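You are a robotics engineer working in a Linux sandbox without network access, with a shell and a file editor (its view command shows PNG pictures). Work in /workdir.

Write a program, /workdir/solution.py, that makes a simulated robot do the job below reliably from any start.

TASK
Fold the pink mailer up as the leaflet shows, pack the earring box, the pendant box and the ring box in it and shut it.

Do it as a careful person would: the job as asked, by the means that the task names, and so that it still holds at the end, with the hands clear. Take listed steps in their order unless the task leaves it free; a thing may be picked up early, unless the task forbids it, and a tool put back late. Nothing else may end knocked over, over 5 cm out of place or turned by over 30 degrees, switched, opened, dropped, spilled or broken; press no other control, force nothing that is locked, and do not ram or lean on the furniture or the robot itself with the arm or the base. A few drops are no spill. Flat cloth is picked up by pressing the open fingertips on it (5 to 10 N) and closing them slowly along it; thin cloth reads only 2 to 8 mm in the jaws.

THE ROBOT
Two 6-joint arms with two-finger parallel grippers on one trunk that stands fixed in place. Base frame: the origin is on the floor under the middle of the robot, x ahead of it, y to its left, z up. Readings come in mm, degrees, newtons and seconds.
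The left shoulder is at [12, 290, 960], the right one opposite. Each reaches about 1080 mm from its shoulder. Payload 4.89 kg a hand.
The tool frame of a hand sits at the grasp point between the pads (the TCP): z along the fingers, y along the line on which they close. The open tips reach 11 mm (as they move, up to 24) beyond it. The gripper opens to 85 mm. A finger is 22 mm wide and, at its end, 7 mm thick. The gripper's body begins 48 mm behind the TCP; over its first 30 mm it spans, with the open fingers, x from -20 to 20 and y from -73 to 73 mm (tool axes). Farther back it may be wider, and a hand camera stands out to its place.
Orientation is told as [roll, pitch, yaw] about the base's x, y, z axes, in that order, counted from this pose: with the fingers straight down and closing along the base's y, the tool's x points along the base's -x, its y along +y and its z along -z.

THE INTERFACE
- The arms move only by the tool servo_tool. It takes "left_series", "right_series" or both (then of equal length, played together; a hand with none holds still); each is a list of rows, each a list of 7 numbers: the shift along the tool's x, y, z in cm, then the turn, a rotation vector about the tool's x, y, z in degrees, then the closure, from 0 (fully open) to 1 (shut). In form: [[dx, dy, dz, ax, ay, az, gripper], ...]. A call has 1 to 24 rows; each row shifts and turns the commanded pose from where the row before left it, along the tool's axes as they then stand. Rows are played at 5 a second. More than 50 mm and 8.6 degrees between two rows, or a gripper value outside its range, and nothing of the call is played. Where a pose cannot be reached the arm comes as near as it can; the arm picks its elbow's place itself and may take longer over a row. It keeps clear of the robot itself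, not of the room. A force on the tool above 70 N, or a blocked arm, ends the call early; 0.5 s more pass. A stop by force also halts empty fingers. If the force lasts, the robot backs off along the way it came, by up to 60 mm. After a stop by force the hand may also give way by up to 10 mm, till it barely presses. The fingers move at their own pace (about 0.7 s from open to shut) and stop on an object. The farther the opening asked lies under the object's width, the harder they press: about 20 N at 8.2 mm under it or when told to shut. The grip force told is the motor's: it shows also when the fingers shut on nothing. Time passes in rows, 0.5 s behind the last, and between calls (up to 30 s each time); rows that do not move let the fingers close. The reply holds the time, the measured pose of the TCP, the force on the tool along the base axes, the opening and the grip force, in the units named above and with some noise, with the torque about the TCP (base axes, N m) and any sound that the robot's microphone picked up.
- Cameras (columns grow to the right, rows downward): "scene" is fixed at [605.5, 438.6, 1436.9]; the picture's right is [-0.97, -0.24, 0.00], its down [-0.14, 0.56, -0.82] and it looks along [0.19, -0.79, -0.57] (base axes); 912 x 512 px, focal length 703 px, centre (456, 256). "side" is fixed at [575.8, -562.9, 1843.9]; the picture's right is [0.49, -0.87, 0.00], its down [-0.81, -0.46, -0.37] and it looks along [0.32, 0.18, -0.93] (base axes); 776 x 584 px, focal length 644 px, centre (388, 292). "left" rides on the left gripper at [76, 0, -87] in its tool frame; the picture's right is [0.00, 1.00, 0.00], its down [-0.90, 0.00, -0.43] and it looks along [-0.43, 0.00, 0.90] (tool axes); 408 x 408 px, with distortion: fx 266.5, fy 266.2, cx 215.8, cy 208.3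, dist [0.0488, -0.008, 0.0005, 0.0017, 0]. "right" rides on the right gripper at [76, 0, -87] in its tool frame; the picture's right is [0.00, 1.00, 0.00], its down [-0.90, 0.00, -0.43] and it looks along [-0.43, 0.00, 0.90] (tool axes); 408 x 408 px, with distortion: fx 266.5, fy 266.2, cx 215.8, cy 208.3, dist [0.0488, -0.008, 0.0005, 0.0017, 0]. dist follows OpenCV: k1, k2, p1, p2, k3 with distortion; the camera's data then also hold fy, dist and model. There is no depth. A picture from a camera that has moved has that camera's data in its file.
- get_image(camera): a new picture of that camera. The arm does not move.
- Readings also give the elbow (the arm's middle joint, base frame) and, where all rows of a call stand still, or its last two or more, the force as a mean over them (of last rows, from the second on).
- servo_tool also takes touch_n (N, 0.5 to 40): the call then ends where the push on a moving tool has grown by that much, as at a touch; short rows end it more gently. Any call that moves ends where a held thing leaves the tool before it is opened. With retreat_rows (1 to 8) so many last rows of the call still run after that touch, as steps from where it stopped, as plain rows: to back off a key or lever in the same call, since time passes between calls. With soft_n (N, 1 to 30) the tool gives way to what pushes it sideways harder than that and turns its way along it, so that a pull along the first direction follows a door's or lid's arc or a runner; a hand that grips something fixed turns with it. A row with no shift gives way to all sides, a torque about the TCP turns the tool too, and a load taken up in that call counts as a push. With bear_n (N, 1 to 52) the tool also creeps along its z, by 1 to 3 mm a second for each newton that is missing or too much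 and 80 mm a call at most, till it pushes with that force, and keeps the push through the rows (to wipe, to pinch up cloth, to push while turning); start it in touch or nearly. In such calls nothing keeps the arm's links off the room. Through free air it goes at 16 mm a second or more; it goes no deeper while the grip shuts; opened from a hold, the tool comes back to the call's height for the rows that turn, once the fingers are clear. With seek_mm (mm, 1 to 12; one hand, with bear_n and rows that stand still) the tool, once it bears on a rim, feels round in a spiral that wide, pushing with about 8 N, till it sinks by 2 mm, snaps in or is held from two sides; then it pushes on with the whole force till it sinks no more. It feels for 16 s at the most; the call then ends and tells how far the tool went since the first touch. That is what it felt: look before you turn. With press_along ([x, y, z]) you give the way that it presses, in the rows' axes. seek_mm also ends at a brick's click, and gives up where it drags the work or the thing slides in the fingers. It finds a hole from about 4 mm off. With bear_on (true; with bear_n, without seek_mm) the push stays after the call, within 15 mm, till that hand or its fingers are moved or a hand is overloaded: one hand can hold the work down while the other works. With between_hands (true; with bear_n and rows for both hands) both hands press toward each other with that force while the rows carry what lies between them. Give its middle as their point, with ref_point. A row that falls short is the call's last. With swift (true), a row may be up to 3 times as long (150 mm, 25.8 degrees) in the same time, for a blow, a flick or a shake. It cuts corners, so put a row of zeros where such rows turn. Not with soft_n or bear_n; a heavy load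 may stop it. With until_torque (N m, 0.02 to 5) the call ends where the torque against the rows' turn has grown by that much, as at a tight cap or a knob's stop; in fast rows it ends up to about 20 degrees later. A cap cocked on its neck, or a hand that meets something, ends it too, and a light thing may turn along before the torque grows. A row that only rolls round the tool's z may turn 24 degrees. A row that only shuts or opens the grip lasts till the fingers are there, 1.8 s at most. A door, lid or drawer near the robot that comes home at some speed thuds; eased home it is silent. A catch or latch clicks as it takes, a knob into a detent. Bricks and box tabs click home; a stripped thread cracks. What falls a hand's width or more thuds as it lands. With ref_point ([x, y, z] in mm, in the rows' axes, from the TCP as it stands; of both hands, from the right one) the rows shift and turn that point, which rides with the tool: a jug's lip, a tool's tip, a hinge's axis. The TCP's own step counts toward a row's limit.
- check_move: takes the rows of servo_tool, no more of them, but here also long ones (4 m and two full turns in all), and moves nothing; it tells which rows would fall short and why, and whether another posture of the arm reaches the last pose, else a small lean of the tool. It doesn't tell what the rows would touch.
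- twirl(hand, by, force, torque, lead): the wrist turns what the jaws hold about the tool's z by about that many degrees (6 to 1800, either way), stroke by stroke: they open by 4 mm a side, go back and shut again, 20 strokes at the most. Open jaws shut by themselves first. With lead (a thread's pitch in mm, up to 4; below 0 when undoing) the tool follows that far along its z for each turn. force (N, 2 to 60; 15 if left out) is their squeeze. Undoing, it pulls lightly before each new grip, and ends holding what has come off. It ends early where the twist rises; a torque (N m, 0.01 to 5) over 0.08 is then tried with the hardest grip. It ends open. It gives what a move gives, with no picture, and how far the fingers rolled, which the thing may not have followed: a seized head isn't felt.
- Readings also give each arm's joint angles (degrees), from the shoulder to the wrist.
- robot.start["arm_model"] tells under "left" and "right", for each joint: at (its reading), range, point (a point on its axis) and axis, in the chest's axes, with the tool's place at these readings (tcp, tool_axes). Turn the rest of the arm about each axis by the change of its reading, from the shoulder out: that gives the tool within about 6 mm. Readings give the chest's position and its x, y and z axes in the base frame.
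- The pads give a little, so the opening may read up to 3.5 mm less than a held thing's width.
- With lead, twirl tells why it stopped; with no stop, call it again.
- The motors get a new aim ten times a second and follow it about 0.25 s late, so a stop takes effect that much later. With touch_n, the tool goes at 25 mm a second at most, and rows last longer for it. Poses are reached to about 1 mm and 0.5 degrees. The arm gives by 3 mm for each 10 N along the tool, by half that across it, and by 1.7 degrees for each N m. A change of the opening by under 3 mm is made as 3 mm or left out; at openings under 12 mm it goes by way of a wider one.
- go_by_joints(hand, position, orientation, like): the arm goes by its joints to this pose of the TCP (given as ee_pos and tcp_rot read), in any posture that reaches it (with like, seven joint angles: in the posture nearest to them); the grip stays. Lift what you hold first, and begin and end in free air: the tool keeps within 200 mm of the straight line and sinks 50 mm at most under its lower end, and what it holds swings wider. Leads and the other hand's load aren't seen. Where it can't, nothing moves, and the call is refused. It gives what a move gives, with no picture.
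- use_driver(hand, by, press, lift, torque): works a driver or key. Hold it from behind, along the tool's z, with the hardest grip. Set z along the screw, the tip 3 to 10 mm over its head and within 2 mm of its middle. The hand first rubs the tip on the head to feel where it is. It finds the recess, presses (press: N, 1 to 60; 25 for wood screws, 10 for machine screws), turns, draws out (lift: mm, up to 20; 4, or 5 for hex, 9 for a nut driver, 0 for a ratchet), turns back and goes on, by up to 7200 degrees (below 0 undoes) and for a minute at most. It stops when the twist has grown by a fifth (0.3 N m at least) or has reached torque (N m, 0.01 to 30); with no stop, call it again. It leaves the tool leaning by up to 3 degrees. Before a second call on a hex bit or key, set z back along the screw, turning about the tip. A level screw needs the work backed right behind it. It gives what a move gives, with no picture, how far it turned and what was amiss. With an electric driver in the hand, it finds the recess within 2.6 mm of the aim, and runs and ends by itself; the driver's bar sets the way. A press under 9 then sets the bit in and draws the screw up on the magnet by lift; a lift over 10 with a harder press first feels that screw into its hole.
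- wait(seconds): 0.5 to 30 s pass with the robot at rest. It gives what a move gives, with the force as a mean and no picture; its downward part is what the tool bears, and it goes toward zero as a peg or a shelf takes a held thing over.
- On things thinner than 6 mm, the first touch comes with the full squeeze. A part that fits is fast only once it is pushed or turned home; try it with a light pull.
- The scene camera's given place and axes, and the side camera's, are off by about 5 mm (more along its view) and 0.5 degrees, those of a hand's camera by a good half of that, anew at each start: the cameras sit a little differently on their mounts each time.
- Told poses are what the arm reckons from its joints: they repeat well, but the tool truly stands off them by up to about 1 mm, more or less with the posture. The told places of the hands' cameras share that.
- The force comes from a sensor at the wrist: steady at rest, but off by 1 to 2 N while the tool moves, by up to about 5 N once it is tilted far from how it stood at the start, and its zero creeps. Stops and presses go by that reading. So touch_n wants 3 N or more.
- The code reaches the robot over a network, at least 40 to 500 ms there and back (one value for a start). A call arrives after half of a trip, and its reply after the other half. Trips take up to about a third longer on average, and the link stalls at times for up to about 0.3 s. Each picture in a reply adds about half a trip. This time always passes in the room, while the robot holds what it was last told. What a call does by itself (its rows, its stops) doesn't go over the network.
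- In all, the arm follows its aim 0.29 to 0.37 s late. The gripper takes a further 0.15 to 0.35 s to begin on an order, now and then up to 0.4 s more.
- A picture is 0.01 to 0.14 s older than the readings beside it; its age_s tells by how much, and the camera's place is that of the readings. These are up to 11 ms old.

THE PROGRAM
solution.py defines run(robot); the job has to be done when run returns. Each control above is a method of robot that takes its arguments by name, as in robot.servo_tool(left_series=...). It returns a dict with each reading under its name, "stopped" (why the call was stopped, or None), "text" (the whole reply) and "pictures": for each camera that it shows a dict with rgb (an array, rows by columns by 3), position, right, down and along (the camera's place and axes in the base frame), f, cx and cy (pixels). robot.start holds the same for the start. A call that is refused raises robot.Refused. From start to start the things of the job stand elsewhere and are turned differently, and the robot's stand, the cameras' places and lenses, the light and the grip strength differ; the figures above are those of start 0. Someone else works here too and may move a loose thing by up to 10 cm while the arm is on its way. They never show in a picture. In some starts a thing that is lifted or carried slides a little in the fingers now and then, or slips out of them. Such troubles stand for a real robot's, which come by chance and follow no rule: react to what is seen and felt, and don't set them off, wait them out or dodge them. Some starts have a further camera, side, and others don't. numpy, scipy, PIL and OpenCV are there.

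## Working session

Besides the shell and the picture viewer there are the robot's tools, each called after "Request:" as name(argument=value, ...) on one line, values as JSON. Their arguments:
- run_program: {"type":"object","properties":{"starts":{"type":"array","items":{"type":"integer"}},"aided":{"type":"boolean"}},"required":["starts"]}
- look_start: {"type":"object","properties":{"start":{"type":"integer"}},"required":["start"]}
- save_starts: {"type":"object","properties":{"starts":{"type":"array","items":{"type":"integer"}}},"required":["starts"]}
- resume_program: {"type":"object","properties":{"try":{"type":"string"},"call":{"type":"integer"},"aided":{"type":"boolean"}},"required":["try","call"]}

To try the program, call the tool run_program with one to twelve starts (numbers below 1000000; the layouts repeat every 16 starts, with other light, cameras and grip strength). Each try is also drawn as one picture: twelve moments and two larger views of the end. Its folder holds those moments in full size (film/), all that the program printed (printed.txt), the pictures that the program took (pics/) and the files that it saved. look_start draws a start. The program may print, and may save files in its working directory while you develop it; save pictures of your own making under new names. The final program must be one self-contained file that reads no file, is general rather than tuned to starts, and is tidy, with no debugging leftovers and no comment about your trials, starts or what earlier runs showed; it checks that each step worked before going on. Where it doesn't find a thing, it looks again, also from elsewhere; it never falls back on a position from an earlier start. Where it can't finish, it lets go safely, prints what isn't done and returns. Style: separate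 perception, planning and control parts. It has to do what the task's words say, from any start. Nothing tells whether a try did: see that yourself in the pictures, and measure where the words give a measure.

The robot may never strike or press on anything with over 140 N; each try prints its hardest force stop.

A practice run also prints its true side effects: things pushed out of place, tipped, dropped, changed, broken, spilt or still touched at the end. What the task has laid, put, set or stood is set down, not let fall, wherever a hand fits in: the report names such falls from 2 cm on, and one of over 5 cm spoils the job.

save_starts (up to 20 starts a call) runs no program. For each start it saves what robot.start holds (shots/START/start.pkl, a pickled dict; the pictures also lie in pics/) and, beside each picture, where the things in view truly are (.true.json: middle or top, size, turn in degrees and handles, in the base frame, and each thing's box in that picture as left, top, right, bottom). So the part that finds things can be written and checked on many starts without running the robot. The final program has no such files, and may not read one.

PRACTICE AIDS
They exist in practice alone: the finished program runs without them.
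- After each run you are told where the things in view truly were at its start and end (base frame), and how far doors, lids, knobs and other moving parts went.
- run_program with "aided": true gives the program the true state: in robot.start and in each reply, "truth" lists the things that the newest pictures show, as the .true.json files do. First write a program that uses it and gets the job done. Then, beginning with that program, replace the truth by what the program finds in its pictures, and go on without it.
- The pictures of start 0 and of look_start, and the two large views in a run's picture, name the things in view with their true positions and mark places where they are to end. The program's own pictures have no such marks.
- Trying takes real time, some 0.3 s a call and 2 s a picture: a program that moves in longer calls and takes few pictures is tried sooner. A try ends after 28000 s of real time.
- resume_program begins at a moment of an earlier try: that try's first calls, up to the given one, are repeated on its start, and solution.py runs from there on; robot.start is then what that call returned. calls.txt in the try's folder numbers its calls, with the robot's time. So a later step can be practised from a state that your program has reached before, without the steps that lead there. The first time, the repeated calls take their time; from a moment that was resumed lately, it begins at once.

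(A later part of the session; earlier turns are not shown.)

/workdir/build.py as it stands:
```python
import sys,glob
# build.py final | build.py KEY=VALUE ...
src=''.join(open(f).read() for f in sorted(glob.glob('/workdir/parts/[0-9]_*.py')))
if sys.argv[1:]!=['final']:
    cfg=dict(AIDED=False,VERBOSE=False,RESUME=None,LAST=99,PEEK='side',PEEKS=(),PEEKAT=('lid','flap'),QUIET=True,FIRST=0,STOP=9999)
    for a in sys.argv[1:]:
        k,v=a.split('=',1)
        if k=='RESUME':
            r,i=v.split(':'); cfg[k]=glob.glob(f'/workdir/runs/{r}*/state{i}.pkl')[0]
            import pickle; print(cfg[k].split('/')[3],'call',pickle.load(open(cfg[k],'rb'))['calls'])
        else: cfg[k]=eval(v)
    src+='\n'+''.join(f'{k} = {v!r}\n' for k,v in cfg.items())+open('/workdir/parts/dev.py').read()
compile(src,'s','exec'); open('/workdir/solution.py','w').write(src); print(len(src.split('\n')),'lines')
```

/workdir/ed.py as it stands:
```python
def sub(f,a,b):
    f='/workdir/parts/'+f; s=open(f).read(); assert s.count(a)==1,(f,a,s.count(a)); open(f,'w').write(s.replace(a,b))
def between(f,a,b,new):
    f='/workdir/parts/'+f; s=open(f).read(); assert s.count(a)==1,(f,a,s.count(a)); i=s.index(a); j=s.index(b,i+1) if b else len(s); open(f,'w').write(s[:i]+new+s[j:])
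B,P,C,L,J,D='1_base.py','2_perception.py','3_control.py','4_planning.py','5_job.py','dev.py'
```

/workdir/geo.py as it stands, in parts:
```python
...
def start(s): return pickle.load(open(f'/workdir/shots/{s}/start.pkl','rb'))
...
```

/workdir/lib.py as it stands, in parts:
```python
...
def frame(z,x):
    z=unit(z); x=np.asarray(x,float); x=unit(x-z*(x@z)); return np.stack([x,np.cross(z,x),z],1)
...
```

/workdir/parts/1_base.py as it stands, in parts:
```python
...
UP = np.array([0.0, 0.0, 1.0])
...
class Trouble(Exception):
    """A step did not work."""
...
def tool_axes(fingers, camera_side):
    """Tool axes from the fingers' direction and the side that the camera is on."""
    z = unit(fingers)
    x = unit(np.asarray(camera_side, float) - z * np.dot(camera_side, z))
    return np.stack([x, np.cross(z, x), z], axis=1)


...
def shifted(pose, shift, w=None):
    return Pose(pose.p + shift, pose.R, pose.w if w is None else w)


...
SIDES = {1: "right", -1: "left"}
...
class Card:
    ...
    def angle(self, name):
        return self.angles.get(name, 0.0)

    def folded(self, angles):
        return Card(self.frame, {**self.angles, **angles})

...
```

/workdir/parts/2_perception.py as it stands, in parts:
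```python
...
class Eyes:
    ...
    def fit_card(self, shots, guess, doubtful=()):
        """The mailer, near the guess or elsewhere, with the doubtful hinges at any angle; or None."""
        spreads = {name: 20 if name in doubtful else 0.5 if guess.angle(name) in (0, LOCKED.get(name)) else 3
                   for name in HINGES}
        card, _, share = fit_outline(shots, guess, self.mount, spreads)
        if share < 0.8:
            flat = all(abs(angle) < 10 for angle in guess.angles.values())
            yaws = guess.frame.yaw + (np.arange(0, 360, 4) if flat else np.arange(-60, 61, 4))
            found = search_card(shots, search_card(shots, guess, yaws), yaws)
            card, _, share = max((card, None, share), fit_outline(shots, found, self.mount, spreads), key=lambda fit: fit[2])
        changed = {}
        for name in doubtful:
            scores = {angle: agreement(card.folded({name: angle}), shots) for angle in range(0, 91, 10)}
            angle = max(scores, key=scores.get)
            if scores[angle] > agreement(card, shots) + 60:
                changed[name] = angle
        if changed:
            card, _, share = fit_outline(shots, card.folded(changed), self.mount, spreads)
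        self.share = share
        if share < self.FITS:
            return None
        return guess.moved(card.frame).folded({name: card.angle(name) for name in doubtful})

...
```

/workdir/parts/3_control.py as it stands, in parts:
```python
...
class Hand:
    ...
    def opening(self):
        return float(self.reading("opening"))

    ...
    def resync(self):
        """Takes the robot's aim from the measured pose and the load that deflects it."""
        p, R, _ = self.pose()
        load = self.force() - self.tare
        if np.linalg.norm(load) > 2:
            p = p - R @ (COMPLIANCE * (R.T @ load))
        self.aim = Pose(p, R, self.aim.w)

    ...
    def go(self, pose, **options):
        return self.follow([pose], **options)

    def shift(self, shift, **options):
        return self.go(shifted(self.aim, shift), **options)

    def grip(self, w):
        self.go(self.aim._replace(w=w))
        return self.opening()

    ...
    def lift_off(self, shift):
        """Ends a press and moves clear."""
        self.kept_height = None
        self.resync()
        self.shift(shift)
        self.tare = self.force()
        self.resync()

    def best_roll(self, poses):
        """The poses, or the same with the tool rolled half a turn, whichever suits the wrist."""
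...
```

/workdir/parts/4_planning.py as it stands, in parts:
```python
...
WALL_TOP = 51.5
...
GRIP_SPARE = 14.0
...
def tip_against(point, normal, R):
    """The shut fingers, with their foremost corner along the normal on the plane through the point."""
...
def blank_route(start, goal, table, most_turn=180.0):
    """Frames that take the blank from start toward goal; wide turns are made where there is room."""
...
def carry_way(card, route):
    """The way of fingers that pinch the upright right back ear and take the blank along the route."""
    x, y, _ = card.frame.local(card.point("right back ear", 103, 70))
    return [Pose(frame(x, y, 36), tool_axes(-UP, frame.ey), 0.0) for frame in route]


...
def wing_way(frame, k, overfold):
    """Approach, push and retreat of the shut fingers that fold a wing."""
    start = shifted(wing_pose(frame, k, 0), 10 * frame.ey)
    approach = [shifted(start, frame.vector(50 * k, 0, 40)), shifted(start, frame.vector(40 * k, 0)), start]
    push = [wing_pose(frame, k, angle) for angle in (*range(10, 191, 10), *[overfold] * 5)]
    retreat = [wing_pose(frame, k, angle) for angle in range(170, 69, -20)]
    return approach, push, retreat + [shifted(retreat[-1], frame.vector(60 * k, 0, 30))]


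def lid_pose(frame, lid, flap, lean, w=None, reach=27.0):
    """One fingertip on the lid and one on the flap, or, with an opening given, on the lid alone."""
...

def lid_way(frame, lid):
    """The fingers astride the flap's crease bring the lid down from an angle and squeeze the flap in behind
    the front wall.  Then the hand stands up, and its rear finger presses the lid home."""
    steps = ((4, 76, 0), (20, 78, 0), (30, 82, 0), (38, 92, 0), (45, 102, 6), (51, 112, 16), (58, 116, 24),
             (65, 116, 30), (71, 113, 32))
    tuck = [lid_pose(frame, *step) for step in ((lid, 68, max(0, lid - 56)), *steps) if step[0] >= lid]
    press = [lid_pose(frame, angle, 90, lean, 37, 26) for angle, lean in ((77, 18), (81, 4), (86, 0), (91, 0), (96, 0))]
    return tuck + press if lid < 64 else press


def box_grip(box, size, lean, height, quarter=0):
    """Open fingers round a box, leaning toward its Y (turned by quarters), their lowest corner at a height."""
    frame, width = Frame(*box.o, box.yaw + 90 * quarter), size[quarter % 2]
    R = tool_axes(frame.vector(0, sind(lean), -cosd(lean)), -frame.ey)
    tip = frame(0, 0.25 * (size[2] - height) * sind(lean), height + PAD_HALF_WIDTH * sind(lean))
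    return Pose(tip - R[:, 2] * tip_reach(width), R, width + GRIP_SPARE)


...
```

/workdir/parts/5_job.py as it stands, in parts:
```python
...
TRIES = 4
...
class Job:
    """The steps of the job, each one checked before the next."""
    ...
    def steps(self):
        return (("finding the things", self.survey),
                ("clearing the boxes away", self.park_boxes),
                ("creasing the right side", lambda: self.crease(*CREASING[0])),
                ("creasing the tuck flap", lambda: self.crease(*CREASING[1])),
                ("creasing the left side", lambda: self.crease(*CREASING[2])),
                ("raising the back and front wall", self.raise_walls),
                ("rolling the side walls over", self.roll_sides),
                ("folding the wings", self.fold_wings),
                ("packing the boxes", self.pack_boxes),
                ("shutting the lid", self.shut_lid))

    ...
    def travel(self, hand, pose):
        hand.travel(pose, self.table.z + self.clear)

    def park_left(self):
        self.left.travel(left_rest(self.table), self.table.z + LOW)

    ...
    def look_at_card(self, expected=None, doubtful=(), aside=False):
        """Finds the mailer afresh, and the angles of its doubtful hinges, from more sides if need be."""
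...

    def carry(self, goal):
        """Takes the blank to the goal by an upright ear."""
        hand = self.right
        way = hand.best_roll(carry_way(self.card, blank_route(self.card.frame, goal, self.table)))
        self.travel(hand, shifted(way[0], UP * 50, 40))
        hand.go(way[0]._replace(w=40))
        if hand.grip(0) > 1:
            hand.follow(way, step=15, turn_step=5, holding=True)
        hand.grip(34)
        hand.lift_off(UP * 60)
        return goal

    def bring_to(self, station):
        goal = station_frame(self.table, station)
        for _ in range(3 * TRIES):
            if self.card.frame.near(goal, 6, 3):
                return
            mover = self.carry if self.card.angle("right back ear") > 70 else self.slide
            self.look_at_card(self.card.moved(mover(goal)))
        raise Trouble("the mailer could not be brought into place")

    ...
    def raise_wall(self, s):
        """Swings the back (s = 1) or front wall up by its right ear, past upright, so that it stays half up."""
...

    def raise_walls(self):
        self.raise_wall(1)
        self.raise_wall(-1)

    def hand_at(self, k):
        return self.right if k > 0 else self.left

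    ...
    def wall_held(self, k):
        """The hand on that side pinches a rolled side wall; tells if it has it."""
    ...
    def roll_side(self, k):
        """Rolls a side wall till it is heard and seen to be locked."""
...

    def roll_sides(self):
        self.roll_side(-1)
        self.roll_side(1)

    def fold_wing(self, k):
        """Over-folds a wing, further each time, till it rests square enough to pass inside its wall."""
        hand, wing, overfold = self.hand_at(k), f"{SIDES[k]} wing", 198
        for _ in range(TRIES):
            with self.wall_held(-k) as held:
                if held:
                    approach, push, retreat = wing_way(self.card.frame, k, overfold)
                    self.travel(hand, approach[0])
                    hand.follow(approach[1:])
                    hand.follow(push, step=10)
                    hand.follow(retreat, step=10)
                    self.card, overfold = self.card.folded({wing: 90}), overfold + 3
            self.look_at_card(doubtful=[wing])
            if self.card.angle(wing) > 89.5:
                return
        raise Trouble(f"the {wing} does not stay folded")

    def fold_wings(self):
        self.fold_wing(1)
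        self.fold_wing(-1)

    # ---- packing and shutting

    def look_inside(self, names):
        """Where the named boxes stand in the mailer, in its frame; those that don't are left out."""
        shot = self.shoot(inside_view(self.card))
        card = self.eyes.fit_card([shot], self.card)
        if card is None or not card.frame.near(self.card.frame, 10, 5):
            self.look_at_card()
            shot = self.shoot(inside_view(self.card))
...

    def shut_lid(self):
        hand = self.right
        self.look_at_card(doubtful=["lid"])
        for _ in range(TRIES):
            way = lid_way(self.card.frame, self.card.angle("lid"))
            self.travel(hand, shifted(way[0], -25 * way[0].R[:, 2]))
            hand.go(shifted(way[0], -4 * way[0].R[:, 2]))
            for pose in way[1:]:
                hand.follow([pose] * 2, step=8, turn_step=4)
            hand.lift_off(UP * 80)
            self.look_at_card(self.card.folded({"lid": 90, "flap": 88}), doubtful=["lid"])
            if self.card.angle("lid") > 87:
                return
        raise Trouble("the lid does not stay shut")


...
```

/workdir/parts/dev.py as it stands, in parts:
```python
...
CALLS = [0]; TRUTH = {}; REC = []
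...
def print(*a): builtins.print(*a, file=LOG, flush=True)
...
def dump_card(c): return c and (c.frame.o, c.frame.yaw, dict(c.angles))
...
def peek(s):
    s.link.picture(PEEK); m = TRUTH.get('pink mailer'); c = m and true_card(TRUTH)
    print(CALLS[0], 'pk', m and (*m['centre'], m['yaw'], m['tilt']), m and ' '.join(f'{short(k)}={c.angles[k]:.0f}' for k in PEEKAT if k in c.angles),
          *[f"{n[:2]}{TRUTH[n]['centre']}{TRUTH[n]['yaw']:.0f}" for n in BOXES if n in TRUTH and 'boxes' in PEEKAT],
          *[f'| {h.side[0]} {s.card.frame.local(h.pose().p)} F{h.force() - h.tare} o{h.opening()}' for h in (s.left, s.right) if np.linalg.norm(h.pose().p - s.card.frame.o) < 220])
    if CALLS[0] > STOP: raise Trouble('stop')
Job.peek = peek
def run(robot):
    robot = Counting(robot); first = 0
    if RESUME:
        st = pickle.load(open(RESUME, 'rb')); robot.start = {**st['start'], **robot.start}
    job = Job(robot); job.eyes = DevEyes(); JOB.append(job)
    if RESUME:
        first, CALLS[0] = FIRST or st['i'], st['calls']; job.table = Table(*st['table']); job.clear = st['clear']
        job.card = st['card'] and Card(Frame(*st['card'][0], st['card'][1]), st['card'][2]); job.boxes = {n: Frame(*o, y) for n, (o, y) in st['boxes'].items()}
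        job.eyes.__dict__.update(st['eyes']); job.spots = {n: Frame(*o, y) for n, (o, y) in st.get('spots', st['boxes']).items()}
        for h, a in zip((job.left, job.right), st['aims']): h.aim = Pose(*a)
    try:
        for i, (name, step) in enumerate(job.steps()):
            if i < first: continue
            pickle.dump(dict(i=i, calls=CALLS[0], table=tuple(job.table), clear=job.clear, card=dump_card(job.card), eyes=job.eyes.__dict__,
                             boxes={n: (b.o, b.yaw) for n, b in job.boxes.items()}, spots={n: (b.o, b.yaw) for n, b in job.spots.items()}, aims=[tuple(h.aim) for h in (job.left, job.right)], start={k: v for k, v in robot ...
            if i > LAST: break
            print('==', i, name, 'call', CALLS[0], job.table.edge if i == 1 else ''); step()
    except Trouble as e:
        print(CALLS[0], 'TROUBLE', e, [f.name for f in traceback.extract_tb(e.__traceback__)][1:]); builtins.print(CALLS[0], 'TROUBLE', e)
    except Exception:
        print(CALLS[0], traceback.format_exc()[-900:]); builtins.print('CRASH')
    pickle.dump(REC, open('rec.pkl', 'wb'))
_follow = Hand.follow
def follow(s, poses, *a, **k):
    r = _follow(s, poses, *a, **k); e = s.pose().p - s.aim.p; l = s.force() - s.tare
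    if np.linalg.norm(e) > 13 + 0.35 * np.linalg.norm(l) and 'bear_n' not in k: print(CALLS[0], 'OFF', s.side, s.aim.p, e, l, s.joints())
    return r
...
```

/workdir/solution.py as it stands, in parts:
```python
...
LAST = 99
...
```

```bash
cd /workdir
python3 - <<'E'
from ed import *
between(L,"def lid_way(","def box_grip(",'''def lid_way(frame, lid):
    """Tuck: the fingers astride the flap's crease bring the lid down from an angle and squeeze the flap in behind
    the front wall.  Press: the hand stands up, and its rear finger presses the lid home."""
    steps = ((4, 76, 0), (20, 78, 0), (30, 82, 0), (38, 92, 0), (45, 102, 6), (51, 112, 16), (58, 116, 24),
             (65, 116, 30), (71, 113, 32))
    tuck = [lid_pose(frame, *step) for step in ((lid, 68, max(0, lid - 56)), *steps) if step[0] >= lid]
    press = [lid_pose(frame, angle, 90, lean, 37, 26) for angle, lean in ((77, 18), (81, 4), (86, 0), (91, 0), (96, 0))]
    return tuck + press[:1], press[1:]


def lid_top_pose(frame):
    """Shut fingers on the shut lid, near its front."""
    return tip_against(frame(0, -28, WALL_TOP), -UP, tool_axes(-UP, frame.ex))


''')
between(J,"    def shut_lid(self):",None,'''    def tuck_lid(self):
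        hand = self.right
        tuck, press = lid_way(self.card.frame, self.card.angle("lid"))
        self.travel(hand, shifted(tuck[0], -25 * tuck[0].R[:, 2]))
        hand.go(shifted(tuck[0], -4 * tuck[0].R[:, 2]))
        for pose in tuck[1:]:
            hand.follow([pose] * 2, step=8, turn_step=4)
        hand.follow(press + press[-1:], step=8, turn_step=4, touch_n=7)
        hand.lift_off(UP * 80)

    def press_lid(self):
        """Presses harder on a lid whose flap is in; a wing that has landed on a box's rim shoves it aside."""
        pose = lid_top_pose(self.card.frame)
        self.travel(self.right, shifted(pose, UP * 60))
        if self.right.go(shifted(pose, -UP * 5), touch_n=8) and self.right.aim.p[2] > pose.p[2] + 3:
            self.right.go(shifted(pose, -UP * 3), touch_n=20)
        self.right.lift_off(UP * 80)

    def shut_lid(self):
        self.look_at_card(doubtful=["lid"])
        for _ in range(2 * TRIES):
            self.tuck_lid() if self.card.angle("lid") < 64 else self.press_lid()
            self.look_at_card(self.card.folded({"lid": 90, "flap": 88}), doubtful=["lid"])
            if self.card.angle("lid") > 87:
                return
        raise Trouble("the lid does not stay shut")

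    # ---- when a step goes wrong

    def back_off(self):
        """Sets down what a hand holds, lets go, and lifts both hands clear."""
        for hand in (self.right, self.left):
            with suppress(Trouble):
                hand.kept_height = None
                hand.resync()
                if hand.aim.w < hand.opening() - 1:
                    if hand.opening() > 30:
                        hand.shift(UP * (self.table.z - hand.aim.p[2]), touch_n=3)
                    hand.grip(hand.opening() + GRIP_SPARE)
                if hand.aim.p[2] < self.table.z + self.clear:
                    hand.lift_off(-40 * hand.aim.R[:, 2])
                    hand.shift(UP * max(0.0, self.table.z + self.clear - hand.aim.p[2]))
        with suppress(Trouble):
            self.park_left()

    def attempt(self, step):
        """Does a step, from a fresh look if it fails once; gives what stood in its way, or None."""
        failure = None
        for _ in range(2):
            try:
                if failure and self.card:
                    self.look_at_card()
                return step()
            except Trouble as trouble:
                failure = trouble
                self.back_off()
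        return failure


def run(robot):
    job = Job(robot)
    steps = job.steps()
    for index, (_, step) in enumerate(steps):
        failure = job.attempt(step)
        if failure:
            print(f"Stopped, as {failure}. Not done: {'; '.join(name for name, _ in steps[index:])}.")
            return
    print("The mailer is folded, packed and shut.")
''')
sub(J,'''                ("raising the back and front wall", self.raise_walls),
                ("rolling the side walls over", self.roll_sides),
                ("folding the wings", self.fold_wings),
''','''                ("raising the back wall", lambda: self.raise_wall(1)),
                ("raising the front wall", lambda: self.raise_wall(-1)),
                ("rolling the left wall over", lambda: self.roll_side(-1)),
                ("rolling the right wall over", lambda: self.roll_side(1)),
                ("folding the right wing", lambda: self.fold_wing(1)),
                ("folding the left wing", lambda: self.fold_wing(-1)),
''')
between(J,"    def raise_walls(self):","    def hand_at(","")
between(J,"    def roll_sides(self):","    def fold_wing(","")
between(J,"    def fold_wing(self, k):","    # ---- packing and shutting",'''    def fold_wing(self, k):
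        """Over-folds a wing, further each time, till it rests square: then it passes between its wall and the boxes."""
        hand, wing, overfold = self.hand_at(k), f"{SIDES[k]} wing", 189.0
        for _ in range(TRIES):
            with self.wall_held(-k) as held:
                if held:
                    approach, push, retreat = wing_way(self.card.frame, k, overfold)
                    self.travel(hand, approach[0])
                    hand.follow(approach[1:])
                    hand.follow(push, step=10)
                    hand.follow(retreat, step=10)
                    self.card = self.card.folded({wing: 90})
            self.look_at_card(doubtful=[wing])
            if self.card.angle(wing) > 89.8:
                return
            if held:
                overfold += min(6.0, 2 * (91 - self.card.angle(wing)))
        raise Trouble(f"the {wing} does not stay folded")

''')
sub(L,"(*range(10, 191, 10), *[overfold] * 5)","(*range(10, 181, 10), *[overfold] * 5)")
between(J,"    def carry(self, goal):","    def bring_to(",'''    def carry(self, goal):
        """Takes the blank toward the goal by an upright ear; gives the frame that it came to."""
        hand, route = self.right, blank_route(self.card.frame, goal, self.table)
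        way = hand.best_roll(carry_way(self.card, route))
        self.travel(hand, shifted(way[0], UP * 50, 40))
        if not hand.go(way[0]._replace(w=40), touch_n=8) and hand.grip(0) > 1:
            with suppress(Slipped):
                hand.follow(way, step=15, turn_step=5, holding=True)
        reached = route[np.argmin([np.linalg.norm(pose.p - hand.aim.p) for pose in way])]
        hand.grip(34)
        hand.lift_off(UP * 60)
        return reached

''')
sub(P,'''            flat = all(abs(angle) < 10 for angle in guess.angles.values())
''','''            flat = guess.angle("back wall") < 20
''')
between(D,"    try:\n        for i, (name, step)","    except Exception:",'''    try:
        for i, (name, step) in enumerate(job.steps()):
            if i < first: continue
            pickle.dump(dict(i=i, calls=CALLS[0], table=tuple(job.table), clear=job.clear, card=dump_card(job.card), eyes=job.eyes.__dict__,
                             boxes={n: (b.o, b.yaw) for n, b in job.boxes.items()}, spots={n: (b.o, b.yaw) for n, b in job.spots.items()}, aims=[tuple(h.aim) for h in (job.left, job.right)], start={k: v for k, v in robot.start.items() if k not in ('pictures', 'truth')}), open(f'state{i}.pkl', 'wb'))
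            if i > LAST: break
            print('==', i, name, 'call', CALLS[0], job.table.edge if i == 1 else '')
            def logged():
                try: step()
                except Trouble as e:
                    print(CALLS[0], 'TROUBLE', e, [f.name for f in traceback.extract_tb(e.__traceback__)][1:]); builtins.print(CALLS[0], 'TROUBLE', e); raise
            if job.attempt(logged): builtins.print('GAVE UP'); break
    except KeyboardInterrupt:
        pass
''')
sub(D,"raise Trouble('stop')","raise KeyboardInterrupt")
E
python3 build.py
```

```text
1904 lines
```

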